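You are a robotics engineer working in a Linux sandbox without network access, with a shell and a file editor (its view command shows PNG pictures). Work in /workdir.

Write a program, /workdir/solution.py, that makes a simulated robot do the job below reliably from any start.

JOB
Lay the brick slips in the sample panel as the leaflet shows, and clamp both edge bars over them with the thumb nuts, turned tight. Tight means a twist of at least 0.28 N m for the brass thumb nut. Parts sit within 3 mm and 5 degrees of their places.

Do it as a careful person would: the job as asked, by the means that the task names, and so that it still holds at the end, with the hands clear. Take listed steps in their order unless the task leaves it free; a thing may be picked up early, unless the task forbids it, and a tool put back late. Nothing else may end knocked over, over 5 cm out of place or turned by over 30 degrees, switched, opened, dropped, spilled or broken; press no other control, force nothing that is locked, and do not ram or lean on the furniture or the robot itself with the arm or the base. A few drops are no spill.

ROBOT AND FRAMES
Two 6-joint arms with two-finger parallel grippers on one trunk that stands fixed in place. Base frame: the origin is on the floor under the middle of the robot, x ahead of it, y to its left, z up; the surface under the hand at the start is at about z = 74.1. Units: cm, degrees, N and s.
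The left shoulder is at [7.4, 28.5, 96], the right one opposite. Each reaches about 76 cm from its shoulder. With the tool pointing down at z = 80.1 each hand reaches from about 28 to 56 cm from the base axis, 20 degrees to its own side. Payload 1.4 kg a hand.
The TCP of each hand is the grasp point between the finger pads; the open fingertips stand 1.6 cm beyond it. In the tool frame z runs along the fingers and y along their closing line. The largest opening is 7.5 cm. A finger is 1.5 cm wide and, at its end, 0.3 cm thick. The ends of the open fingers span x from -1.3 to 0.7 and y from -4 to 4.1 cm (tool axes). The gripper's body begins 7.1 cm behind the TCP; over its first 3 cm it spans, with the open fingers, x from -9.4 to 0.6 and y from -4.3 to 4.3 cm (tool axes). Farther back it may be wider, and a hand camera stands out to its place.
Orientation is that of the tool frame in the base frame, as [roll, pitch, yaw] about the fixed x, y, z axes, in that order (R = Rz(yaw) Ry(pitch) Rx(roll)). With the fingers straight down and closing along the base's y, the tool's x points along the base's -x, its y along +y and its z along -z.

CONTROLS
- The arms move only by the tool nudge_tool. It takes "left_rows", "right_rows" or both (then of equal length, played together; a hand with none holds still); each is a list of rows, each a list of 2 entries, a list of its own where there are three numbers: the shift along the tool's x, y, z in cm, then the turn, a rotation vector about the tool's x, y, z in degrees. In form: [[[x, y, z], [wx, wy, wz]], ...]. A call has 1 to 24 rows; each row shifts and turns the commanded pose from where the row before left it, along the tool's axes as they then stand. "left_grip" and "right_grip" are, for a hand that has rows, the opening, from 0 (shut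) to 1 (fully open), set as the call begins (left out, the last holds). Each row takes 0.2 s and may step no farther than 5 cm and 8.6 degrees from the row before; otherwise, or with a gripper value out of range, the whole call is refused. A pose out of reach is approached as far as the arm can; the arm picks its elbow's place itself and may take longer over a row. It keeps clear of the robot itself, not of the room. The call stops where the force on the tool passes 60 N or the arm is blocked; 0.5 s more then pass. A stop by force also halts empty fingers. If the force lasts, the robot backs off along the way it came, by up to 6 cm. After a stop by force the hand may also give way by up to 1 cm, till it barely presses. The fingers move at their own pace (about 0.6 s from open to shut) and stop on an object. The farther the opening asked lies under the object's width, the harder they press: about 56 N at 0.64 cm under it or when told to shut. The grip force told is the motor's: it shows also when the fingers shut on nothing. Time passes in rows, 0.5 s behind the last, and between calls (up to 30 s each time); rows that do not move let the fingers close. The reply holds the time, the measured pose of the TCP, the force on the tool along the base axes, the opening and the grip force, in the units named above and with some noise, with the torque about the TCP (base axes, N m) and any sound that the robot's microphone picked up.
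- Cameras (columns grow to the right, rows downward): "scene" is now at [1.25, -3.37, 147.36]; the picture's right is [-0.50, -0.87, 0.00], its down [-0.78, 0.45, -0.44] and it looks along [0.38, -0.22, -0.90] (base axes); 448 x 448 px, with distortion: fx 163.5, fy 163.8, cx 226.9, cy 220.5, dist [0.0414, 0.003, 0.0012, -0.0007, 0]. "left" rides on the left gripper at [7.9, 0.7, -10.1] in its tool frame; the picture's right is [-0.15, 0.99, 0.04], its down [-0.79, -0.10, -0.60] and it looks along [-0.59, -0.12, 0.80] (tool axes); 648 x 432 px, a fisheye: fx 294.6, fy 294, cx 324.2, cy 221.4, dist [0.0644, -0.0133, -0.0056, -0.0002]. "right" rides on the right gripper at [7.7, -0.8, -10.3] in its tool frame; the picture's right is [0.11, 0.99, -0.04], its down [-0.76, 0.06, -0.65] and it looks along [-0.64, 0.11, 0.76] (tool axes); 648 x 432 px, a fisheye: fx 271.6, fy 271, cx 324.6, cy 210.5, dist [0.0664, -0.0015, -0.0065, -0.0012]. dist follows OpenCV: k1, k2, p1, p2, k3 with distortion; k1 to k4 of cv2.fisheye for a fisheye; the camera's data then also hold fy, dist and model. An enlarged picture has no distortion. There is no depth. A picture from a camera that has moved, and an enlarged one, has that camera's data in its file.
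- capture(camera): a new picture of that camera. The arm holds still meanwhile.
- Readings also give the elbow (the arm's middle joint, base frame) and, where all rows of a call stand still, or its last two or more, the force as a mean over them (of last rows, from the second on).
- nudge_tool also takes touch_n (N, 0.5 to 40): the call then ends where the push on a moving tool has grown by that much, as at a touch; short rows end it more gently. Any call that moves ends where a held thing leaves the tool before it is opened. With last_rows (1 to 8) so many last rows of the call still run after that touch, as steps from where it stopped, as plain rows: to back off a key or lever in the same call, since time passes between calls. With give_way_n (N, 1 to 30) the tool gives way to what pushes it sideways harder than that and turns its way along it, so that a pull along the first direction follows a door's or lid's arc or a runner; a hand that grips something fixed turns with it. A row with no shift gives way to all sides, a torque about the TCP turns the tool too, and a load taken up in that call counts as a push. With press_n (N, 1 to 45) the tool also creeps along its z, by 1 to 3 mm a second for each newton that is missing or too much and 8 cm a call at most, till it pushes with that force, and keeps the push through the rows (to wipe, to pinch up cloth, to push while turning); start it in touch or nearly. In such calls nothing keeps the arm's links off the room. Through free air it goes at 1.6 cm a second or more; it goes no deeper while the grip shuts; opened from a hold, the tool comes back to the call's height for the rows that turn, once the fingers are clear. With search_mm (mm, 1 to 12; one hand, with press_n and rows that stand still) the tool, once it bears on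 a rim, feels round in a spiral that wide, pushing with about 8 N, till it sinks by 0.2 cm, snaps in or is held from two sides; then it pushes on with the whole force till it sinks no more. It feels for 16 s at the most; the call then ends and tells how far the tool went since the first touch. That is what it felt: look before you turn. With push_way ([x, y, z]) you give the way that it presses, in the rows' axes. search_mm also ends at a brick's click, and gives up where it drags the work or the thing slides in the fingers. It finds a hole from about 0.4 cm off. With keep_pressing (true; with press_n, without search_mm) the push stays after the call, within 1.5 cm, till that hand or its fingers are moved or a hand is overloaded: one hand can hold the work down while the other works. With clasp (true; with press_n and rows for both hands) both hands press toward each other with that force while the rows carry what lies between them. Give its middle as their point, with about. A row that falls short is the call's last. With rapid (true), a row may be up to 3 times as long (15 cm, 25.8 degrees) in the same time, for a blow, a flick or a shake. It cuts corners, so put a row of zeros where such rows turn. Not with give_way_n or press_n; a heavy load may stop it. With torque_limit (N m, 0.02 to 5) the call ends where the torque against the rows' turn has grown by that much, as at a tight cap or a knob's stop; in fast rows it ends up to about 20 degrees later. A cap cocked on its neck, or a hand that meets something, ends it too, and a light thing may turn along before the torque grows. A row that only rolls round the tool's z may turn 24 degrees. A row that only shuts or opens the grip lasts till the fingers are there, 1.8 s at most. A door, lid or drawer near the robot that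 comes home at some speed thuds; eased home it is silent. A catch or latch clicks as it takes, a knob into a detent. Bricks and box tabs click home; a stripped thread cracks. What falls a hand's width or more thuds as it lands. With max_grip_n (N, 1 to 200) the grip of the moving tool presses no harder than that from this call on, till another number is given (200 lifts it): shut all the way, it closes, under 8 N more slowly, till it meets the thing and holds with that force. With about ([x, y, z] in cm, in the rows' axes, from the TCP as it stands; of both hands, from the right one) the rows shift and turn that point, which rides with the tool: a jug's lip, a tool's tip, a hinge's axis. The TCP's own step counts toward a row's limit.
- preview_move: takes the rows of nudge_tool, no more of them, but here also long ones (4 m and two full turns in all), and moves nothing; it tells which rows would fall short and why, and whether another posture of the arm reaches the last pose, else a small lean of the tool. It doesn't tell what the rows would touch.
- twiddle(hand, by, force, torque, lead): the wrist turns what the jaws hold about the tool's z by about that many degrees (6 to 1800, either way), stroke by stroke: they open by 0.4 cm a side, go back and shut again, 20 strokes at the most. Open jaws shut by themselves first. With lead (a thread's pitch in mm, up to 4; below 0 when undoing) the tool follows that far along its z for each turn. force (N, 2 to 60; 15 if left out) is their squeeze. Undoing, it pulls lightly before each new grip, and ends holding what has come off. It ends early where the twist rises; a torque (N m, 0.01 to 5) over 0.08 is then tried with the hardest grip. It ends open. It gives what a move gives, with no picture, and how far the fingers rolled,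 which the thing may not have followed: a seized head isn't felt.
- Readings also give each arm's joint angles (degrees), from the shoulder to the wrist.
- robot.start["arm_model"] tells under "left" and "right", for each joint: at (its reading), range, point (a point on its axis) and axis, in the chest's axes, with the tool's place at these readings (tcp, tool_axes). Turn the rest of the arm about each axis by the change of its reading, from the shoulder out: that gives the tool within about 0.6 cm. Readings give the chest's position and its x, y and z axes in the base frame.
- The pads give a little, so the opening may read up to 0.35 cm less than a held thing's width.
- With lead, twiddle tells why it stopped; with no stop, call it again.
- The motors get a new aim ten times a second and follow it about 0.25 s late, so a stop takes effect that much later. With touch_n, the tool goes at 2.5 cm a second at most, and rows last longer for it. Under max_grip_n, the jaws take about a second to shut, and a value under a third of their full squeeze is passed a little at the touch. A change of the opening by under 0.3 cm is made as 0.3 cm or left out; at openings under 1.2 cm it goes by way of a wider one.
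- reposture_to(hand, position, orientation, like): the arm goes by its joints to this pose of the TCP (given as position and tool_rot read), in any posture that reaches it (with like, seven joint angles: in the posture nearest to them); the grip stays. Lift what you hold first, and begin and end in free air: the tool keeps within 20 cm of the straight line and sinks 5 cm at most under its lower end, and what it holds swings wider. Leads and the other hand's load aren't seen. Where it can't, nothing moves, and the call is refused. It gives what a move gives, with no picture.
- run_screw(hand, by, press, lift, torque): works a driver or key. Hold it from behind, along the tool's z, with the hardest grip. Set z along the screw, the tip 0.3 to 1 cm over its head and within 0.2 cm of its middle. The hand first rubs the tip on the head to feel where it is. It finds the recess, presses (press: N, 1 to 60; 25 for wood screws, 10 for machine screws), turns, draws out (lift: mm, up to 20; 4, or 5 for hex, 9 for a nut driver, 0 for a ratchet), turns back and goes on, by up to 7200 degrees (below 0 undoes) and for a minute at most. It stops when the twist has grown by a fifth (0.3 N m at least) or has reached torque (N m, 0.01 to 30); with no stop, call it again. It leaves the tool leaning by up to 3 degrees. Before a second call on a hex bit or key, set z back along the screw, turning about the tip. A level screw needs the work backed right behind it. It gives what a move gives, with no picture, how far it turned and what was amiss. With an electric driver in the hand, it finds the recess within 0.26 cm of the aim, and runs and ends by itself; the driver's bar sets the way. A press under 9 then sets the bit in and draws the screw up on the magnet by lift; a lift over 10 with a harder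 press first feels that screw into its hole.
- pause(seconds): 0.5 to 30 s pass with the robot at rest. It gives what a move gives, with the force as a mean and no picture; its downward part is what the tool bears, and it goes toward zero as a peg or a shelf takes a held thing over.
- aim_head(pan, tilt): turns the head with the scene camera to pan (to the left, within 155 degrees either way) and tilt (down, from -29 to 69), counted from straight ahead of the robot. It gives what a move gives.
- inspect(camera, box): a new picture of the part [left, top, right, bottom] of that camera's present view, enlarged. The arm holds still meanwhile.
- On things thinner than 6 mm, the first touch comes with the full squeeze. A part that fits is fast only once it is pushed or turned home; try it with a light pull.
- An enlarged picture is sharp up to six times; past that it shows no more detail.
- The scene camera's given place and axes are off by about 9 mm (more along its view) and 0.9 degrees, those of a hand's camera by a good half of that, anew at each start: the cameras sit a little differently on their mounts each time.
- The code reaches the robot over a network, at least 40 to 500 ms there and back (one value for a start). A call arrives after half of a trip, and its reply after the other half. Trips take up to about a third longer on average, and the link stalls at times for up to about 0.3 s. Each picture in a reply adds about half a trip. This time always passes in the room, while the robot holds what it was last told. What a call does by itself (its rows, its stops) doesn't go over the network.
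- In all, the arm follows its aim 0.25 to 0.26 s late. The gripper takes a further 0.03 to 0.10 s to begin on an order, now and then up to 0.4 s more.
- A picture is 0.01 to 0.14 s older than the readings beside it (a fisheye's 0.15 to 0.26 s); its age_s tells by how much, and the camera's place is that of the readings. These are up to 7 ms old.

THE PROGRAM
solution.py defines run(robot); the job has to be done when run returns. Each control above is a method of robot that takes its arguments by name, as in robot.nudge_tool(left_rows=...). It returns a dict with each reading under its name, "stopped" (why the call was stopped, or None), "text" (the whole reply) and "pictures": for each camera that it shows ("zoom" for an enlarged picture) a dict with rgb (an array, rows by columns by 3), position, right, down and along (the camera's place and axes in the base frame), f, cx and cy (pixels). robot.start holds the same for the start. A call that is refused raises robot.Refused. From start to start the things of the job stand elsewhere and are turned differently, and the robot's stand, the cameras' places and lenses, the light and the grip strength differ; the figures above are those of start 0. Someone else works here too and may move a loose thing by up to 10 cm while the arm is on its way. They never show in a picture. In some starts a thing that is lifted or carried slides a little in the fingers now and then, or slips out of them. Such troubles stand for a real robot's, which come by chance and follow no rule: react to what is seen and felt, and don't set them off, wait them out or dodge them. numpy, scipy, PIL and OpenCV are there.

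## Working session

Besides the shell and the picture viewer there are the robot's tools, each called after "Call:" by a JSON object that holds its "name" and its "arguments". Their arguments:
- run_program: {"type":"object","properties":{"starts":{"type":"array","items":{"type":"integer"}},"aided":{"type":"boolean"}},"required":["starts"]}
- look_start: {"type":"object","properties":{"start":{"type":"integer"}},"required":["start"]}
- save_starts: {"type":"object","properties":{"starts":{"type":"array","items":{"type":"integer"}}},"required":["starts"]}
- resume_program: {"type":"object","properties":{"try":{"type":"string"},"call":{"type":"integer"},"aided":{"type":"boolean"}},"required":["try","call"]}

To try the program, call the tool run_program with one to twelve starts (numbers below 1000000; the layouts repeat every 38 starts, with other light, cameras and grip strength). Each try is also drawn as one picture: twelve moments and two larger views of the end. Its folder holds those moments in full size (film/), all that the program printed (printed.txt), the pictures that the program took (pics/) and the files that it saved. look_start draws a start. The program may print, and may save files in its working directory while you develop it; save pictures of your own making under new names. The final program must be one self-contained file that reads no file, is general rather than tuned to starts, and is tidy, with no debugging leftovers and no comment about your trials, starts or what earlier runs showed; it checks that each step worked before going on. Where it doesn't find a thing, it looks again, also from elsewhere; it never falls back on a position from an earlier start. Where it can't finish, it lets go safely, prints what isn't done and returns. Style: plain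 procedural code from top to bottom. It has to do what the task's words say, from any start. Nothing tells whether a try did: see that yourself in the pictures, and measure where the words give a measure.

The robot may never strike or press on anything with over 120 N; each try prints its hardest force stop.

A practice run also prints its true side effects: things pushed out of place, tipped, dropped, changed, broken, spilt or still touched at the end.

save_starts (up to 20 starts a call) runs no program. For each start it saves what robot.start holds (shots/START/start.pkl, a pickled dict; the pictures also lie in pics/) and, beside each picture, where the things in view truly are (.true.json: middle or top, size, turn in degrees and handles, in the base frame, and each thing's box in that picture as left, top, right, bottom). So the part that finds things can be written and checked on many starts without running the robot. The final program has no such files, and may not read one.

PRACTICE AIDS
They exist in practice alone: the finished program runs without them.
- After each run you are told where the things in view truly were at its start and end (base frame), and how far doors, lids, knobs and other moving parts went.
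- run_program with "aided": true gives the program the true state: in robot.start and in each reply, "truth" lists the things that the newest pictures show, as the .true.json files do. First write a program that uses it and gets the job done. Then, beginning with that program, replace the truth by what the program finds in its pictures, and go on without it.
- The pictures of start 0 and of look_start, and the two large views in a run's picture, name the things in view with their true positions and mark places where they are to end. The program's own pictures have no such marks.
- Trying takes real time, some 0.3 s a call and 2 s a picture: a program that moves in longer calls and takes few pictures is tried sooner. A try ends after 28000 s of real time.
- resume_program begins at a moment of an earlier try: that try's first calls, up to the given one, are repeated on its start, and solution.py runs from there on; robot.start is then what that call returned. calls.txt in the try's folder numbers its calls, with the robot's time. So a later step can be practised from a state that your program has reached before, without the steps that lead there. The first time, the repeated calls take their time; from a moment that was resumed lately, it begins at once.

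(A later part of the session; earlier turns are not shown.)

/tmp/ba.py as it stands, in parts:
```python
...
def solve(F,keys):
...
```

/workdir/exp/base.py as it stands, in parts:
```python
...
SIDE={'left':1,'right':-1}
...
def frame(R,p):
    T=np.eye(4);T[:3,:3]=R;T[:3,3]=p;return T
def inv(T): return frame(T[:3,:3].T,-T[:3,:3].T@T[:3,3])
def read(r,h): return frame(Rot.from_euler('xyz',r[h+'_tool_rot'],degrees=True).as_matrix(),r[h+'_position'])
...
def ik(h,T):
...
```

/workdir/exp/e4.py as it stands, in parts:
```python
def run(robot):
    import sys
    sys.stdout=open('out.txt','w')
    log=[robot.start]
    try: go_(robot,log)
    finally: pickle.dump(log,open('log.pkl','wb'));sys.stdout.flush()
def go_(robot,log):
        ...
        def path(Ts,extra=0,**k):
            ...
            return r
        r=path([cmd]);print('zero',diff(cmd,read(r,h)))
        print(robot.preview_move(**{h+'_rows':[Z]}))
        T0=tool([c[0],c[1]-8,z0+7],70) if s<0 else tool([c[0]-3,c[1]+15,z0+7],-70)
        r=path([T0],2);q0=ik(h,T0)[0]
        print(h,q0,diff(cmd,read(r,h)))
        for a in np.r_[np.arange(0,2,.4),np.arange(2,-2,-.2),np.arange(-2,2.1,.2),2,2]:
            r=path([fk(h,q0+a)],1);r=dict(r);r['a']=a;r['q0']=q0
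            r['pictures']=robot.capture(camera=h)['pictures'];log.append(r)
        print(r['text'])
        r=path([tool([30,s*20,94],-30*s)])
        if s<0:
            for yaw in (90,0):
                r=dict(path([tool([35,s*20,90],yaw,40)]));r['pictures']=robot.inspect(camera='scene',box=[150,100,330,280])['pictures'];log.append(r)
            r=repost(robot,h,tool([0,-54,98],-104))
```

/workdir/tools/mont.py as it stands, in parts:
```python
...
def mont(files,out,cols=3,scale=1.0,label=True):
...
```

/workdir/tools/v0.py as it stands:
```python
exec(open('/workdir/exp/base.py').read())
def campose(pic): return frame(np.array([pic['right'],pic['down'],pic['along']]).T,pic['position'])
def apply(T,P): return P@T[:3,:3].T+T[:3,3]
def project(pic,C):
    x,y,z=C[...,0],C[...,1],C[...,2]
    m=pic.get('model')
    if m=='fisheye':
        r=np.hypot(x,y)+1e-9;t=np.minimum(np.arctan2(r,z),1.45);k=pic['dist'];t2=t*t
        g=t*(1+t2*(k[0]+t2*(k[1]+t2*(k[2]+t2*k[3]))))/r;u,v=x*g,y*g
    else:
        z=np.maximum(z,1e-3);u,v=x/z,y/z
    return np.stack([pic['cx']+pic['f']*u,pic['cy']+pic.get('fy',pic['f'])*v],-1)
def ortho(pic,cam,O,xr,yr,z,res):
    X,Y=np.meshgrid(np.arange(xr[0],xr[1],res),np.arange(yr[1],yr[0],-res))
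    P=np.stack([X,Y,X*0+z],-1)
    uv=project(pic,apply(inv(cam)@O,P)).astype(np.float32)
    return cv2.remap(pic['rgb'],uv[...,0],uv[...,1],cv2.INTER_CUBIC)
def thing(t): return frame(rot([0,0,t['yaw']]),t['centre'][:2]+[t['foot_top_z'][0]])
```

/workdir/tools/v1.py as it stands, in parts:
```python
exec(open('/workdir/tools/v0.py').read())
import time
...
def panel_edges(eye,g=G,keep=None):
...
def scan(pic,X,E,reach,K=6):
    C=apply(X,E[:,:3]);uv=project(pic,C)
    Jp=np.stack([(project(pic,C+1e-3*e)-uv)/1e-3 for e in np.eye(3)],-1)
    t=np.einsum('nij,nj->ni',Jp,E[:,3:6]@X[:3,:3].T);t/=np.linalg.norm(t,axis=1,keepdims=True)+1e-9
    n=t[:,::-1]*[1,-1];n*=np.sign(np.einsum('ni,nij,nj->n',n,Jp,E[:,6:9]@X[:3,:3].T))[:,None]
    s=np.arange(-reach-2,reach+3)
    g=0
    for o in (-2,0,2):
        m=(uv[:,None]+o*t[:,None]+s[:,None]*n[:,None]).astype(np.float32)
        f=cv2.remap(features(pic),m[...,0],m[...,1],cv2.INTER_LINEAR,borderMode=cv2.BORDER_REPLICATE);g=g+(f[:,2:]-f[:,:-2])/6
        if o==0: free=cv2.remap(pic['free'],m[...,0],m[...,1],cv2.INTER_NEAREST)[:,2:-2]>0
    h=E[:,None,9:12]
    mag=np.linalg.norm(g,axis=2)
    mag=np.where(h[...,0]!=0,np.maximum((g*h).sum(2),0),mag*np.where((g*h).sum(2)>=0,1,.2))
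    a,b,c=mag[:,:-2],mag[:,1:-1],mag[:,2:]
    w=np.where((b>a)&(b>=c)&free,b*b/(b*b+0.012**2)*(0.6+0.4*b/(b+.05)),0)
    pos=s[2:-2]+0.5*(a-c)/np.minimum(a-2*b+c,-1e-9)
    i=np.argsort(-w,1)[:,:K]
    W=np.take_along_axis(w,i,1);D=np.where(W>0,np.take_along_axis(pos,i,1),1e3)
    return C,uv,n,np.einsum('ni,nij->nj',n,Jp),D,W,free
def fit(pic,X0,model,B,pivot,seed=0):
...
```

Call:
{"name": "run_program", "arguments": {"starts": [1,3,21], "aided": true}}

```text
start 1: the program ran to its end; ended at 155 s after 208 calls; force stops 0; side effects: none; picture: runs/009_start1/film.png
truly, at the start (base frame, cm): sample panel middle [42.6, -17.7, 76.9], turned -84.0 degrees; yellow brick slip middle [34.6, 29.2, 75.3], turned 86.0 degrees; yellow brick slip middle [38.9, -58.4, 75.3], turned 16.0 degrees; red brick slip middle [33.5, 13.3, 75.3], turned -1.0 degrees; red brick slip middle [39.3, -47.7, 75.3], turned -1.0 degrees; brown half slip middle [45.6, 26.8, 75.3], turned -179.0 degrees; brown half slip middle [62.5, 18.1, 75.3], turned -18.0 degrees; brown half slip middle [71.1, -43.7, 75.3], turned 169.0 degrees; brown half slip middle [59.6, -58.6, 75.3], turned 84.0 degrees; edge bar middle [24.1, -5.2, 75.0], turned 6.0 degrees; edge bar middle [28.3, -31.0, 75.0], turned 8.0 degrees; brass thumb nut middle [59.0, -15.8, 75.3], turned 70.0 degrees; brass thumb nut middle [60.0, -20.7, 75.3], turned 54.0 degrees; leaflet middle [72.9, -14.7, 88.5], turned -84.0 degrees; fence nut middle [39.2, 45.9, 75.2], turned -129.0 degrees
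truly, at the end (base frame, cm): sample panel middle [42.6, -17.7, 76.9], turned -84.0 degrees; yellow brick slip middle [34.6, 29.2, 75.3], turned 86.0 degrees; yellow brick slip middle [38.9, -58.4, 75.3], turned 16.0 degrees; red brick slip middle [33.5, 13.3, 75.3], turned -1.0 degrees; red brick slip middle [39.3, -47.7, 75.3], turned -1.0 degrees; brown half slip middle [45.6, 26.8, 75.3], turned -179.0 degrees; brown half slip middle [62.5, 18.1, 75.3], turned -18.0 degrees; brown half slip middle [71.1, -43.7, 75.3], turned 169.0 degrees; brown half slip middle [59.6, -58.6, 75.3], turned 84.0 degrees; edge bar middle [24.1, -5.2, 75.0], turned 6.0 degrees; edge bar middle [28.3, -31.0, 75.0], turned 8.0 degrees; brass thumb nut middle [59.0, -15.8, 75.3], turned 70.0 degrees; brass thumb nut middle [60.0, -20.7, 75.3], turned 54.0 degrees; cross screwdriver middle [22.5, 52.2, 76.0], turned 103.0 degrees; fence nut middle [38.5, 52.4, 75.2], turned -25.0 degrees; handle knob middle [50.5, 53.5, 76.8], turned -136.0 degrees

start 3: the program ran to its end; ended at 174 s after 208 calls; force stops 0; side effects: none; picture: runs/009_start3/film.png
truly, at the start (base frame, cm): sample panel middle [38.4, -14.8, 75.8], turned -95.0 degrees; yellow brick slip middle [33.3, 24.9, 74.4], turned -7.0 degrees; yellow brick slip middle [28.5, -45.0, 74.4], turned 8.0 degrees; red brick slip middle [34.3, 15.9, 74.4], turned -12.0 degrees; red brick slip middle [29.4, -61.2, 74.4], turned 142.0 degrees; brown half slip middle [57.2, 7.5, 74.4], turned -113.0 degrees; brown half slip middle [34.4, 36.2, 74.4], turned -109.0 degrees; brown half slip middle [59.3, -42.6, 74.4], turned 7.0 degrees; brown half slip middle [52.2, -57.6, 74.4], turned -150.0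 degrees; edge bar middle [24.8, -1.5, 74.1], turned -5.0 degrees; edge bar middle [21.9, -25.5, 74.1], turned -5.0 degrees; brass thumb nut middle [52.1, 17.8, 74.4], turned -47.0 degrees; brass thumb nut middle [36.4, -50.8, 74.4], turned 133.0 degrees; leaflet middle [68.6, -17.3, 86.3], turned -95.0 degrees; fence nut middle [46.3, 46.8, 74.3], turned -141.0 degrees
truly, at the end (base frame, cm): sample panel middle [38.4, -14.8, 75.8], turned -95.0 degrees; yellow brick slip middle [33.3, 24.9, 74.4], turned -7.0 degrees; yellow brick slip middle [28.5, -45.0, 74.4], turned 8.0 degrees; red brick slip middle [34.3, 15.9, 74.4], turned -12.0 degrees; red brick slip middle [29.4, -61.2, 74.4], turned 142.0 degrees; brown half slip middle [57.2, 7.5, 74.4], turned -113.0 degrees; brown half slip middle [34.4, 36.2, 74.4], turned -109.0 degrees; brown half slip middle [59.3, -42.6, 74.4], turned 7.0 degrees; brown half slip middle [52.2, -57.6, 74.4], turned -150.0 degrees; edge bar middle [24.8, -1.5, 74.1], turned -5.0 degrees; edge bar middle [21.9, -25.5, 74.1], turned -5.0 degrees; brass thumb nut middle [52.1, 17.8, 74.4], turned -47.0 degrees; brass thumb nut middle [36.4, -50.8, 74.4], turned 133.0 degrees; fence nut middle [46.3, 46.8, 74.3], turned -141.0 degrees; fence nut middle [46.6, 53.6, 74.3], turned -96.0 degrees; handle knob middle [61.2, 46.7, 75.9], turned -147.0 degrees

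start 21: the program ran to its end; ended at 155 s after 208 calls; force stops 0; side effects: none; picture: runs/009_start21/film.png
truly, at the start (base frame, cm): sample panel middle [42.9, -5.7, 77.0], turned -92.0 degrees; yellow brick slip middle [33.0, 39.9, 75.5], turned 126.0 degrees; yellow brick slip middle [39.5, -54.8, 75.5], turned 74.0 degrees; red brick slip middle [41.6, 24.4, 75.5], turned -15.0 degrees; red brick slip middle [57.6, -38.6, 75.5], turned -180.0 degrees; brown half slip middle [64.2, 24.2, 75.5], turned -79.0 degrees; brown half slip middle [65.9, 33.8, 75.5], turned 10.0 degrees; brown half slip middle [35.5, -36.6, 75.5], turned 7.0 degrees; brown half slip middle [54.2, -48.6, 75.5], turned 50.0 degrees; edge bar middle [27.6, 7.9, 75.3], turned 1.0 degrees; edge bar middle [26.9, -17.6, 75.3], turned -3.0 degrees; brass thumb nut middle [56.6, 7.8, 75.5], turned -160.0 degrees; brass thumb nut middle [32.9, -30.7, 75.5], turned 38.0 degrees
truly, at the end (base frame, cm): sample panel middle [42.9, -5.7, 77.0], turned -92.0 degrees; yellow brick slip middle [33.0, 39.9, 75.5], turned 126.0 degrees; yellow brick slip middle [39.5, -54.8, 75.5], turned 74.0 degrees; red brick slip middle [41.6, 24.4, 75.5], turned -15.0 degrees; red brick slip middle [57.6, -38.6, 75.5], turned -180.0 degrees; brown half slip middle [64.2, 24.2, 75.5], turned -79.0 degrees; brown half slip middle [65.9, 33.8, 75.5], turned 10.0 degrees; brown half slip middle [35.5, -36.6, 75.5], turned 7.0 degrees; brown half slip middle [54.2, -48.6, 75.5], turned 50.0 degrees; edge bar middle [27.6, 7.9, 75.3], turned 1.0 degrees; edge bar middle [26.9, -17.6, 75.3], turned -3.0 degrees; brass thumb nut middle [56.6, 7.8, 75.5], turned -160.0 degrees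; brass thumb nut middle [32.9, -30.7, 75.5], turned 38.0 degrees; fence nut middle [48.6, 55.9, 75.5], turned -125.0 degrees
```

```bash
cd /workdir && head -c 2500 runs/009_start1/out.txt; cat > /tmp/h.py <<'EOF'
exec(open('/workdir/tools/v1.py').read())
import sys;sys.path.insert(0,'/workdir/tools');from mont import mont
ims=[]
for st in (1,3,21):
    log=pickle.load(open(f'/workdir/runs/009_start{st}/log.pkl','rb'))
    pan=[t for t in log[0]['truth'] if t['name']=='sample panel'][0];k=pan['size'][0]/45.2
    O=thing(pan)@np.diag([k,k,k,1])
    if st==21: mont([r['pictures']['zoom']['rgb'][...,::-1] for r in log[1:] if 'a' not in r],'/tmp/b.png',2,1.5)
    for h in SIDE:
        L=[r for r in log[1:] if r['hand']==h and 'a' in r]
        D=[];X=None
        for r in L:
            p=r['pictures'][h];p['free']=np.zeros((432,648),np.uint8);p['free'][:230,60:590]=1
            X0=inv(campose(p))@O
            X,info=fit(p,X0,lambda e:panel_edges(e)[0],np.diag([.8,.8,.8,.045,.045,.045]),np.array([0,0,15.]))
            T=O@np.linalg.inv(X)@inv(campose(p))@read(r,h)
            D.append([r['a'],*(ik(h,read(r,h))[0]-r['q0']),*(ik(h,T)[0]-ik(h,read(r,h))[0])])
        D=np.array(D);D[:,7:]-=np.median(D[:,7:],0)
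        for j in range(6):
            im=np.full((190,210,3),255,np.uint8)
            P=lambda a,b:np.int32(np.c_[105+a*45,95-b*35])
            cv2.polylines(im,[P(np.array([-2,2]),np.array([-2,2]))],0,(200,200,200));cv2.rectangle(im,(0,0),(209,189),(0,0,0))
            cv2.polylines(im,[P(D[:,0],D[:,1+j])],0,(255,0,0),1,16);cv2.polylines(im,[P(D[:,0],3*D[:,7+j])],0,(0,0,255),1,16)
            cv2.putText(im,f'{st} {h} {j}',(3,12),0,.4,(0,0,0));ims.append(im)
mont(ims,'/tmp/a.png',6)
EOF
python3 /tmp/h.py
```

```text
rep [ 0.09  0.07 -0.08  0.1   0.63 -0.3 ]
zero [ 0.06  0.09 -0.08  0.18  0.68 -0.2 ]
{'stopped': None, 'text': 'every row is in reach', 'every row is in reach': '', 'truth': [{'name': 'sample panel', 'centre': [42.6, -17.7, 76.9], 'size': [48.7, 22.4, 4.7], 'yaw': -84.0, 'tilt': 0, 'foot_top_z': [74.5, 79.2]}, {'name': 'yellow brick slip', 'centre': [34.6, 29.2, 75.3], 'size': [20.9, 6.1, 1.6], 'yaw': 86.0, 'tilt': 0, 'foot_top_z': [74.5, 76.1]}, {'name': 'yellow brick slip', 'centre': [38.9, -58.4, 75.3], 'size': [20.9, 6.1, 1.6], 'yaw': 16.0, 'tilt': 0, 'foot_top_z': [74.5, 76.1]}, {'name': 'red brick slip', 'centre': [33.5, 13.3, 75.3], 'size': [20.9, 6.1, 1.6], 'yaw': -1.0, 'tilt': 0, 'foot_top_z': [74.5, 76.1]}, {'name': 'red brick slip', 'centre': [39.3, -47.7, 75.3], 'size': [20.9, 6.1, 1.6], 'yaw': -1.0, 'tilt': 0, 'foot_top_z': [74.5, 76.1]}, {'name': 'brown half slip', 'centre': [45.6, 26.8, 75.3], 'size': [9.9, 6.1, 1.6], 'yaw': -179.0, 'tilt': 0, 'foot_top_z': [74.5, 76.1]}, {'name': 'brown half slip', 'centre': [62.5, 18.1, 75.3], 'size': [9.9, 6.1, 1.6], 'yaw': -18.0, 'tilt': 0, 'foot_top_z': [74.5, 76.1]}, {'name': 'brown half slip', 'centre': [71.1, -43.7, 75.3], 'size': [9.9, 6.1, 1.6], 'yaw': 169.0, 'tilt': 0, 'foot_top_z': [74.5, 76.1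]}, {'name': 'brown half slip', 'centre': [59.6, -58.6, 75.3], 'size': [9.9, 6.1, 1.6], 'yaw': 84.0, 'tilt': 0, 'foot_top_z': [74.5, 76.1]}, {'name': 'edge bar', 'centre': [24.1, -5.2, 75.0], 'size': [4.1, 21.5, 1.1], 'yaw': 6.0, 'tilt': 0, 'foot_top_z': [74.5, 75.6]}, {'name': 'edge bar', 'centre': [28.3, -31.0, 75.0], 'size': [4.1, 21.5, 1.1], 'yaw': 8.0, 'tilt': 0, 'foot_top_z': [74.5, 75.6]}, {'name': 'brass thumb nut', 'centre': [59.0, -15.8, 75.3], 'size': [2.8, 2.8, 1.6], 'yaw': 70.0, 'tilt': 0, 'foot_top_z': [74.5, 76.1]}, {'name': 'brass thumb nut', 'centre': [60.0, -20.7, 75.3], 'size': [2.8, 2.8, 1.6], 'yaw': 54.0, 'tilt': 0, 'foot_top_z': [74.5, 76.1]}, {'name': 'cross screwdriver', 'centre': [22.5, 52.2, 76.0], 'size': [19.5, 3.2, 2.9], 'yaw': 103.0, 'tilt': 0, 'foot_top_z': [74.5, 77.4], 'handles': [[23.7, 47.0, 75.9]]}, {'name': 'fence nut', 'centre': [38.5, 52.4, 75.2], 'size': [2.4, 2.4, 1.4], 'yaw': -25.0, 'tilt': 0, 'foot_top_z': [74.5, 75.9]}, {'name': 'leaflet', 'centre': [72.9, -14.7, 88.5], 'size': [44.5, 20.4, 28.1], 'yaw': -84.0, 'tilt': 0, 'foot_top_z': [74.5, 102.6]}], 'pictures': {}}
right [ 12.481  34.522  98.219  47.259  90.    -57.519] [-0.23  0.14  0.19 -0.09  0.03 -0.2 ]
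t: 7
```

View /tmp/a.png

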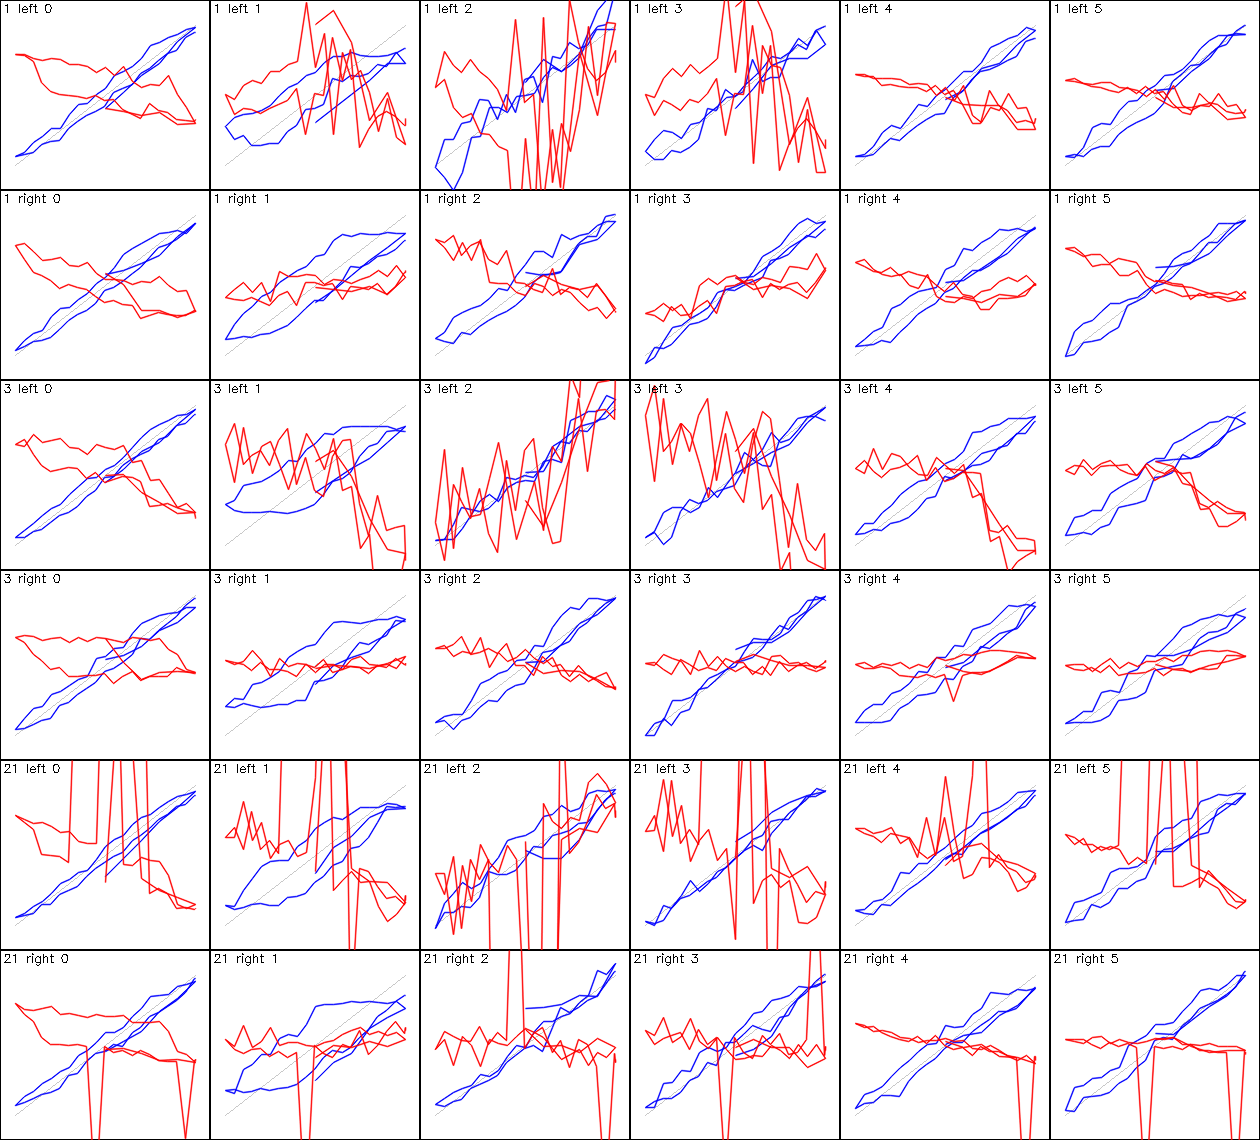

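View /tmp/b.png

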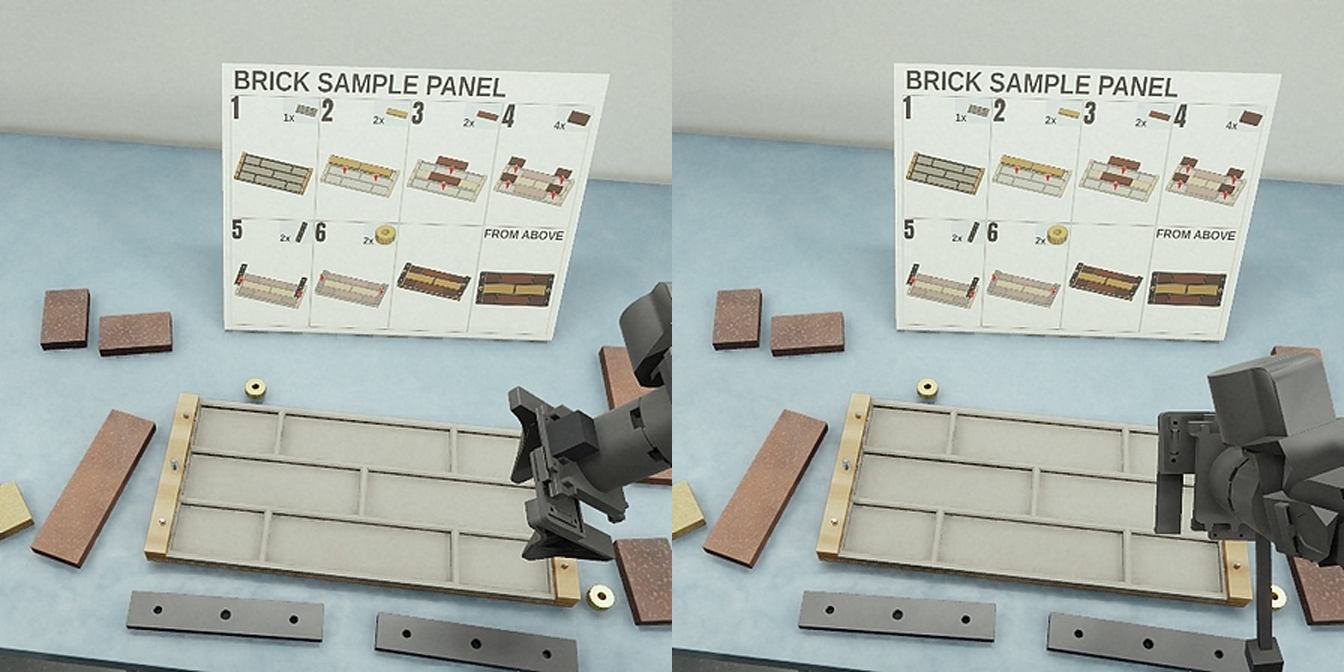

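```bash
cd /workdir && cat > src/a_geom.py <<'EOF'
"""Lays the brick slips in the sample panel and clamps the edge bars with the thumb nuts.

The head camera finds the panel and the parts. Each arm is then calibrated on the panel with its
own camera, which also guides every grip and every placing and checks the result.
Units are cm and degrees; a pose is a 4 x 4 matrix. A part's own frame lies in the middle of its
underside, with x along its length.
"""
import cv2
import numpy as np
from scipy.optimize import least_squares
from scipy.spatial.transform import Rotation

# The kit at scale 1. Its true scale is measured.
SIZE = {"yellow slip": (19.4, 5.7, 1.5), "red slip": (19.4, 5.7, 1.5), "half slip": (9.2, 5.7, 1.5),
        "edge bar": (20.0, 3.8, 1.0), "thumb nut": (2.6, 2.6, 1.5),
        "panel": (45.2, 20.8, 1.86), "rail": (2.32, 20.8, 2.6)}
RAIL_X, STUD_X, STUD_TOP, POCKET_RIM, POCKET_PLAY = 21.46, 21.2, 4.4, 1.6, 0.14
# The leaflet's steps in their order: part, place on the panel, turn.
SEATS = ([("yellow slip", (x, 0, 1.1), 0) for x in (-10.2, 10.2)]
         + [("red slip", (0, y, 1.1), 0) for y in (-6.7, 6.7)]
         + [("half slip", (x, y, 1.1), 0) for x in (-15.3, 15.3) for y in (-6.7, 6.7)]
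         + [("edge bar", (x, 0, 2.6), 90) for x in (-STUD_X, STUD_X)]
         + [("thumb nut", (x, 0, 3.6), 0) for x in (-STUD_X, STUD_X)])

# The robot.
SIDE = {"left": 1, "right": -1}
JOINT_RANGE = np.array([[-148, 173], [-88, 118], [2, 175], [-88, 88], [2, 178], [-118, 118]])
WRIST_TO_TCP = np.array([4.4, 0, 16.63])
FINGERTIP = np.array([0, 0, 1.6])
FULL_OPENING = 7.5
BASE_PLAY = 0.16
DOWN = np.diag([-1.0, 1.0, -1.0, 1.0])

# What is known of the room and of each arm; run() fills both.
world = {}
arms = {}


class Trouble(Exception):
    """A step did not work."""


# ---------------------------------------------------------------- geometry

def pose(place=(0, 0, 0), turn=(0, 0, 0)):
    """Poses from places and rotation vectors."""
    place, turn = np.broadcast_arrays(np.asarray(place, float), np.asarray(turn, float))
    T = np.zeros(place.shape[:-1] + (4, 4))
    T[..., :3, :3] = Rotation.from_rotvec(np.radians(turn.reshape(-1, 3))).as_matrix().reshape(place.shape + (3,))
    T[..., :3, 3] = place
    T[..., 3, 3] = 1
    return T


def xyz(x=0, y=0, z=0):
    return np.stack(np.broadcast_arrays(x, y, z), -1).astype(float)


def inv(T):
    return np.linalg.inv(T)


def length(v):
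    return np.linalg.norm(v, axis=-1)


def apply(T, points):
    """Points carried by one pose, or by each of many."""
    return np.asarray(points, float) @ np.swapaxes(T[..., :3, :3], -1, -2) + (T[..., None, :3, 3] if T.ndim > 2 else T[:3, 3])


def turn_of(T):
    return Rotation.from_matrix(T[..., :3, :3].reshape(-1, 3, 3)).as_rotvec(degrees=True).reshape(T.shape[:-2] + (3,))


def heading(T):
    return np.degrees(np.arctan2(T[..., 1, 0], T[..., 0, 0]))


def slant(T):
    return np.degrees(np.arccos(np.minimum(np.abs(T[..., 2, 2]), 1)))


def gap(A, B):
    """The shift and the turn that lead from A to B, along the outer axes."""
    return np.concatenate([B[..., :3, 3] - A[..., :3, 3], turn_of(B @ inv(A))], -1)


def stepped(T, step):
    """T after a shift and a turn as gap() gives them."""
    return pose(T[..., :3, 3] + step[..., :3], step[..., 3:]) @ pose(-T[..., :3, 3]) @ T


def raised(T, by):
    return pose(xyz(z=by)) @ T


def size_of(kind):
    return np.array(SIZE[kind]) * world["scale"]


def corners(kind, margin=0.0):
    """The corners of a part's box: four below, then four on top."""
    x, y, z = size_of(kind) * [0.5, 0.5, 1] + [margin, margin, 0]
    return np.array([(a * x, b * y, c * z) for c in (0, 1) for a, b in ((-1, -1), (1, -1), (1, 1), (-1, 1))])


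def seat_pose(seat):
    """A seat in the panel's frame."""
    _, place, turn = SEATS[seat]
    return pose(np.array(place) * world["scale"], (0, 0, turn))


def table_height():
    return world["panel"][2, 3]


# ---------------------------------------------------------------- the arm's kinematics

def shoulder(hand):
    return np.array([6.0, 30.0 * SIDE[hand], 96.0])


def link_poses(hand, joints):
    """The poses of the six joints and, last, of the tool."""
    side = SIDE[hand]
    links = ((shoulder(hand), (0, 0, -side)), ((2, 0, 0), (0, 1, 0)), ((0, 0, 26.4), (0, 1, 0)),
             ((-6, 0, 24.5), (0, 1, 0)), ((0, 0, 7.4), (-side, 0, 0)), ((0, 0, 0), (0, 0, -side)))
    angles = joints - [0, 0, 0, 0, 90, 0]
    chain = [np.eye(4)]
    for i, (offset, axis) in enumerate(links):
        chain.append(chain[-1] @ pose(offset, angles[..., i, None] * axis))
    return chain[1:] + [chain[-1] @ pose(WRIST_TO_TCP)]


def joints_for(hand, T):
    """Joint angles for tool poses, and how much stretch the arm has to spare there."""
    side, R = SIDE[hand], T[..., :3, :3]
    wrist = T[..., :3, 3] - R @ WRIST_TO_TCP - shoulder(hand)
    swing = np.arctan2(wrist[..., 1], wrist[..., 0])
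    cos, sin = np.cos(swing), np.sin(swing)
    across = R[..., 1, :] * cos[..., None] - R[..., 0, :] * sin[..., None]
    pitch = np.arctan2(R[..., 0, 2] * cos + R[..., 1, 2] * sin, R[..., 2, 2]) % (2 * np.pi)
    out, up = length(wrist[..., :2]) - 2 - 7.4 * np.sin(pitch), wrist[..., 2] - 7.4 * np.cos(pitch)
    span, upper, fore = np.hypot(out, up), 26.4, np.hypot(24.5, 6)
    bend = np.arccos(np.clip((span ** 2 - upper ** 2 - fore ** 2) / (2 * upper * fore), -1, 1))
    lean = np.arctan2(out, up) - np.arctan2(fore * np.sin(bend), upper + fore * np.cos(bend))
    elbow = bend + np.arctan2(6, 24.5)
    angles = [-side * swing, lean, elbow, pitch - lean - elbow,
              np.pi / 2 + side * np.arcsin(np.clip(across[..., 2], -1, 1)),
              -side * np.arctan2(across[..., 0], across[..., 1])]
    return np.degrees(np.stack(angles, -1)), upper + fore - span


# An arm's errors: six joint zeros, the sag of three joints, the place and tilt of its foot, and
# the place and tilt of its hand. This is how large each may be.
ERROR_SPREAD = np.array([2, 1, 1, 2, 2.5, 2.5, 0.6, 0.6, 1, 2, 2, 2, 0.6, 0.8, 0.4, 0.3, 0.4, 0.6, 0.6])


def joint_errors(errors, joints):
    upper, fore, wrist = np.moveaxis(np.radians(np.cumsum(joints[..., 1:4], -1)), -1, 0)
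    levers = np.stack([26.4 * np.sin(upper), 24.5 * np.sin(fore) - 6 * np.cos(fore), 12 * np.sin(wrist)], -1)
    total = errors[:6] + np.zeros_like(joints)
    total[..., 1:4] += errors[6:9] * np.cumsum(levers[..., ::-1], -1)[..., ::-1] / 30
    return total


def end_errors(hand, errors):
    foot = pose(shoulder(hand) + errors[9:12], xyz(*errors[12:14])) @ pose(-shoulder(hand))
    return foot, pose(errors[14:17], xyz(*errors[17:19]))


def true_pose(hand, errors, joints):
    """Where the fingers are when the joints read so."""
    foot, tool = end_errors(hand, errors)
    return foot @ link_poses(hand, joints + joint_errors(errors, joints))[-1] @ tool


def readings_for(hand, T):
    """What the joints have to read for the fingers to be at T, and the stretch to spare."""
    errors = arms[hand]["errors"]
    foot, tool = end_errors(hand, errors)
    joints, spare = joints_for(hand, inv(foot) @ T @ inv(tool))
    return joints - joint_errors(errors, joints - joint_errors(errors, joints)), spare


EOF
cat > src/b_vision.py <<'EOF'
# ---------------------------------------------------------------- pictures

# How the picture is expected to change across an edge, outward, in the channels of channels().
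ANY, DARKER, LIGHTER, COLDER = (0, 0, 0), (-1, 0, 0), (1, 0, 0), (0, -1, -0.5)


def channels(rgb):
    """Log brightness, red against blue, and red against green."""
    log = np.log(cv2.GaussianBlur(rgb.astype(np.float32), (0, 0), 0.7) + 30)
    return np.dstack([log @ np.float32([0.3, 0.55, 0.15]), log[..., 0] - log[..., 2], 1.5 * (log[..., 0] - log[..., 1])])


def prepared(picture):
    """A picture with its camera's stated pose, its channels and a mask of the usable pixels."""
    camera = pose(picture["position"])
    camera[:3, :3] = Rotation.from_matrix(np.transpose([picture["right"], picture["down"], picture["along"]])).as_matrix()
    return dict(picture, camera=camera, channels=channels(picture["rgb"]), usable=np.ones(picture["rgb"].shape[:2], np.uint8))


def project(picture, points):
    """The pixels at which points of the room are seen."""
    x, y, z = np.moveaxis(apply(inv(picture["camera"]), points), -1, 0)
    if picture.get("model") == "fisheye":
        radius = np.hypot(x, y) + 1e-9
        angle = np.minimum(np.arctan2(radius, z), 1.45)
        gain = angle * np.polyval([*picture["dist"][3::-1], 1], angle ** 2) / radius
    else:
        gain = 1 / np.maximum(z, 1e-3)
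    return np.stack([picture["cx"] + picture["f"] * gain * x, picture["cy"] + picture.get("fy", picture["f"]) * gain * y], -1)


def sample(image, pixels):
    """An image's values at a two-dimensional array of pixels; zero outside."""
    return cv2.remap(image, pixels.astype(np.float32), None, cv2.INTER_LINEAR)


def blot(picture, points, margin):
    """Takes what a convex body hides out of the usable pixels."""
    hull = cv2.convexHull(np.int32(np.round(np.clip(project(picture, points), -3000, 3000))))
    cv2.fillConvexPoly(picture["usable"], hull, 0)
    cv2.polylines(picture["usable"], [hull], True, 0, 2 * margin + 1)


# ---------------------------------------------------------------- edge models
# A model is an array with a row for each edge point: its place, the edge's direction, the outward
# direction, the change expected across it, and the group (0 or 1) that it is scored in.

def line(start, end, outward, change, group, spacing=0.6):
    start, end = np.array(start, float), np.array(end, float)
    count = max(1, round(length(end - start) / spacing))
    share = (np.arange(count)[:, None] + 0.5) / count
    rest = np.r_[(end - start) / length(end - start), outward, change, group]
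    return np.c_[start + share * (end - start), np.tile(rest, (count, 1))]


def circle(middle, radius, outward, change, group, count):
    angle = np.arange(count) * 2 * np.pi / count
    spoke = xyz(np.cos(angle), np.sin(angle))
    return np.c_[middle + radius * spoke, xyz(-np.sin(angle), np.cos(angle)), outward * spoke,
                 np.tile(np.r_[change, group], (count, 1))]


def box_edges(kind, eye, outline=ANY):
    """The top edges of a box. A side that faces the eye is darker than the top."""
    top, rows = corners(kind)[4:], [np.zeros((0, 13))]
    for i in range(4):
        start, end = top[i], top[(i + 1) % 4]
        outward = np.cross(end - start, (0, 0, 1)) / length(end - start)
        facing = (eye - start) @ outward / abs(eye[2] - start[2])
        if not 0.02 < facing < 0.1:
            rows.append(line(start, end, outward, DARKER if facing > 0.05 else outline, i % 2, 0.35 if i % 2 else 0.6))
    return np.vstack(rows)


def nut_edges(eye):
    radius, _, height = size_of("thumb nut") * [0.5, 0.5, 1]
    rim = circle((0, 0, height), 0.96 * radius, 1, ANY, 0, 28)
    toward = xyz(*eye[:2]) / length(eye[:2])
    rows = [rim[rim[:, 6:9] @ toward < 0], circle((0, 0, height), 0.46 * world["scale"], -1, DARKER, 1, 14)]
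    for way in (-1, 1):
        out = way * np.cross(toward, (0, 0, 1))
        rows.append(line(radius * out + (0, 0, 0.15), radius * out + (0, 0, height - 0.15), out, ANY, 0, 0.3))
    return np.vstack(rows)


def part_edges(kind, eye):
    if kind == "thumb nut":
        return nut_edges(eye)
    rows, scale = [box_edges(kind, eye)], world["scale"]
    if kind == "edge bar":
        rows += [circle(xyz(x, 0, 0.95) * scale, radius * scale, -1, DARKER, 1, 10)
                 for x, radius in ((-7, 0.39), (0, 0.49), (7, 0.39))]
    return np.vstack(rows)


def carried(edges, T):
    turned = [edges[:, i:i + 3] @ T[:3, :3].T for i in (3, 6)]
    return np.c_[apply(T, edges[:, :3]), turned[0], turned[1], edges[:, 9:]]


def unhidden(edges, eye, solids):
    """The edge points that none of the solids, given as (kind, pose), hides from the eye."""
    for kind, T in solids:
        start, box = apply(inv(T), eye), corners(kind, 0.12)
        way = apply(inv(T), edges[:, :3]) - start + 1e-9
        low, high = (box[0] - start) / way, (box[6] + (0, 0, 0.1) - start) / way
        enter, leave = np.minimum(low, high).max(1), np.maximum(low, high).min(1)
        edges = edges[(enter > leave) | (enter > 1) | (leave < 0)]
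    return edges


def panel_solids():
    """The rails and the parts that are in place, in the panel's frame."""
    rails = [("rail", pose((way * RAIL_X * world["scale"], 0, 0))) for way in (-1, 1)]
    return rails + [(SEATS[seat][0], T) for seat, T in world["seated"].items()]


def panel_edges(eye):
    """The edges of the panel as far as it is built."""
    scale, rows = world["scale"], []
    for seat, (kind, place, _) in enumerate(SEATS[:8]):
        rim = corners(kind, POCKET_PLAY * scale)[:4] + xyz(*place[:2], POCKET_RIM) * scale
        for i in range(4):
            start, end = rim[i], rim[(i + 1) % 4]
            inward = np.cross((0, 0, 1), end - start) / length(end - start)
            if seat not in world["seated"] and (eye - start) @ inward > -0.8 * (eye[2] - start[2]):
                rows.append(line(start, end, inward, DARKER, i % 2, 0.7 if i % 2 else 1.2))
    border = box_edges("panel", eye)
    rows.append(border[border[:, 12] == 0][::2])
    solids = panel_solids()
    rows = [unhidden(np.vstack(rows), eye, solids)]
    for i, (kind, T) in enumerate(solids):
        if kind != "thumb nut":
            edges = carried(box_edges(kind, apply(inv(T), eye), COLDER if kind == "rail" else ANY), T)
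            edges[:, 12] = np.abs(edges[:, 4]) > 0.7
            rows.append(unhidden(edges[::2] if kind == "rail" else edges, eye, solids[:i] + solids[i + 1:]))
    return np.vstack(rows)


def finger_edges(_eye):
    """The outline of the open fingers, in the tool's frame."""
    outer = [(0.7, 3.78, 0.9), (0.7, 3.93, 0), (0.7, 4.11, -1), (0.7, 4.4, -2), (0.7, 4.81, -3), (0.7, 5.24, -4)]
    inner = [(-1.2, 3.75, 1.2), (-2.22, 3.75, 0), (-2.83, 3.75, -1), (-3.4, 3.75, -2), (-4.14, 3.75, -3)]
    tip = [(0.27, 3.86, 1.62), (0.27, 3.94, 1.62)]
    rows = []
    for mirror in ((1, -1, 1), (1, 1, 1)):
        for points, outward, spacing in ((outer, (0, 1, 0), 0.3), (inner, (0, -1, 0), 0.4), (tip, (0, 0, 1), 0.02)):
            points = np.multiply(points, mirror)
            rows += [line(a, b, np.multiply(outward, mirror), LIGHTER, mirror[1] > 0, spacing) for a, b in zip(points, points[1:])]
    return np.vstack(rows)


# ---------------------------------------------------------------- fitting a model to a picture

def edge_pixels(picture, T, edges, pivot):
    """Each edge point's pixel, its outward normal there, and how far along that normal it goes
    for each cm and degree that the model moves about the pivot."""
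    pixels = project(picture, apply(T, edges[:, :3]))
    rate = np.stack([(project(picture, apply(T, edges[:, :3] + 1e-3 * axis)) - pixels) / 1e-3 for axis in np.eye(3)], -1)
    along = np.einsum("nij,nj->ni", rate, edges[:, 3:6])
    normal = along[:, ::-1] * [1, -1] / (length(along)[:, None] + 1e-9)
    normal *= np.sign(np.einsum("ni,nij,nj->n", normal, rate, edges[:, 6:9]))[:, None]
    shift = np.einsum("ni,nij->nj", normal, rate)
    return pixels, normal, np.c_[shift, np.radians(np.cross(edges[:, :3] - pivot, shift))]


def edges_near(picture, pixels, normal, change, reach):
    """Offsets and strengths of the strongest image edges along each normal, and where the
    search line is in view."""
    steps = np.arange(-reach - 2, reach + 3)
    track = pixels[:, None] + steps[:, None] * normal[:, None]
    beside = normal[:, None, ::-1] * [1.5, -1.5]
    profile = sum(sample(picture["channels"], track + i * beside) for i in (-1, 0, 1))
    slope = (profile[:, 2:] - profile[:, :-2]) / 6
    agreement = (slope * change[:, None]).sum(2)
    size = np.where(change[:, :1] != 0, np.maximum(agreement, 0), length(slope) * np.where(agreement >= 0, 1, 0.2))
    usable = (sample(picture["usable"], track - beside) & sample(picture["usable"], track + beside)) > 0
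    usable = usable[:, :-4] & usable[:, 4:]
    before, here, after = size[:, :-2], size[:, 1:-1], size[:, 2:]
    peak = (here > before) & (here >= after) & usable
    strength = peak * here ** 2 / (here ** 2 + 0.012 ** 2) * (0.6 + 0.4 * here / (here + 0.05))
    offset = np.where(peak, steps[2:-2] + 0.5 * (before - after) / np.minimum(before - 2 * here + after, -1e-9), 1e3)
    best = np.argsort(-strength, 1)[:, :6]
    return np.take_along_axis(offset, best, 1), np.take_along_axis(strength, best, 1), usable


def search_step(rate, offset, strength, so_far, width):
    """A narrowing random search for the move that lays the most model points on image edges."""
    random = np.random.default_rng(0)
    moves, step, spread = np.zeros((1, 6)), 1.2 * width, length(rate)
    grid = np.arange(-64, 65, dtype=np.float32)
    while step * np.median(spread) > 1:
        moves = np.r_[moves, moves[random.integers(len(moves), size=1000)] + step * random.normal(size=(1000, 6))]
        slack = np.maximum(0.6 * step * spread, 2.4)[:, None, None]
        worth = (strength[:, None] * np.maximum(0, 1 - np.abs(grid[:, None] - offset[:, None]) / slack)).max(2)
        cell = np.clip(moves @ rate.T + 64.5, 0, 128).astype(int) + len(grid) * np.arange(len(rate))
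        score = worth.ravel()[cell].mean(1) - 0.002 * ((moves + so_far) ** 2).sum(1)
        moves, step = moves[np.argsort(-score)[:30]], 0.55 * step
    return moves[0]


def fit(picture, guess, model, spread, pivot=(0, 0, 0)):
    """Lays an edge model on a picture. model(eye) gives its edges, and spread how far the guess
    may be off along and about its own axes. Gives the pose and a score from 0 to 1: the share of
    the edges in view that were found, in the worse of the two groups."""
    pivot, spread = np.array(pivot, float), np.array(spread, float)
    move, T = np.zeros(6), guess
    for width, slacks in ((1, (4, 3)), (0.3, (3, 2, 1.5)), (0.08, (2, 1.5)), (0, (1.5, 1, 1)), (0, (1, 1))):
        edges = model(apply(inv(T), picture["camera"][:3, 3]))
        if len(edges) < 8:
            return guess, 0.0
        pixels, normal, rate = edge_pixels(picture, T, edges, pivot)
        rate = rate * spread
        reach = int(4 + width * min(56, 3 * np.percentile(length(rate), 90)))
        offset, strength, usable = edges_near(picture, pixels, normal, edges[:, 9:12], reach)
        keep = usable.any(1)
        if keep.sum() < 8:
            return guess, 0.0
        rate, offset, strength = rate[keep], offset[keep], strength[keep]
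        step, rows = search_step(rate, offset, strength, move, width), np.arange(len(rate))
        for slack in slacks:
            miss = offset - (rate @ step)[:, None]
            nearest = (strength * np.exp(-0.5 * (miss / (slack + 0.5)) ** 2)).argmax(1)
            miss = miss[rows, nearest]
            weight = strength[rows, nearest] * np.exp(-0.5 * (miss / slack) ** 2)
            step = step + np.linalg.solve(rate.T @ (rate * weight[:, None]) + np.eye(6), rate.T @ (weight * miss) - move - step)
        move = move + step
        T = guess @ pose(pivot + (move * spread)[:3], (move * spread)[3:]) @ pose(-pivot)
    in_view, group = usable[keep, reach], edges[keep, 12]
    return T, min(weight[in_view & (group == i)].sum() / max((in_view & (group == i)).sum(), 6) for i in (0, 1))


EOF
```

```text
(no output)
```

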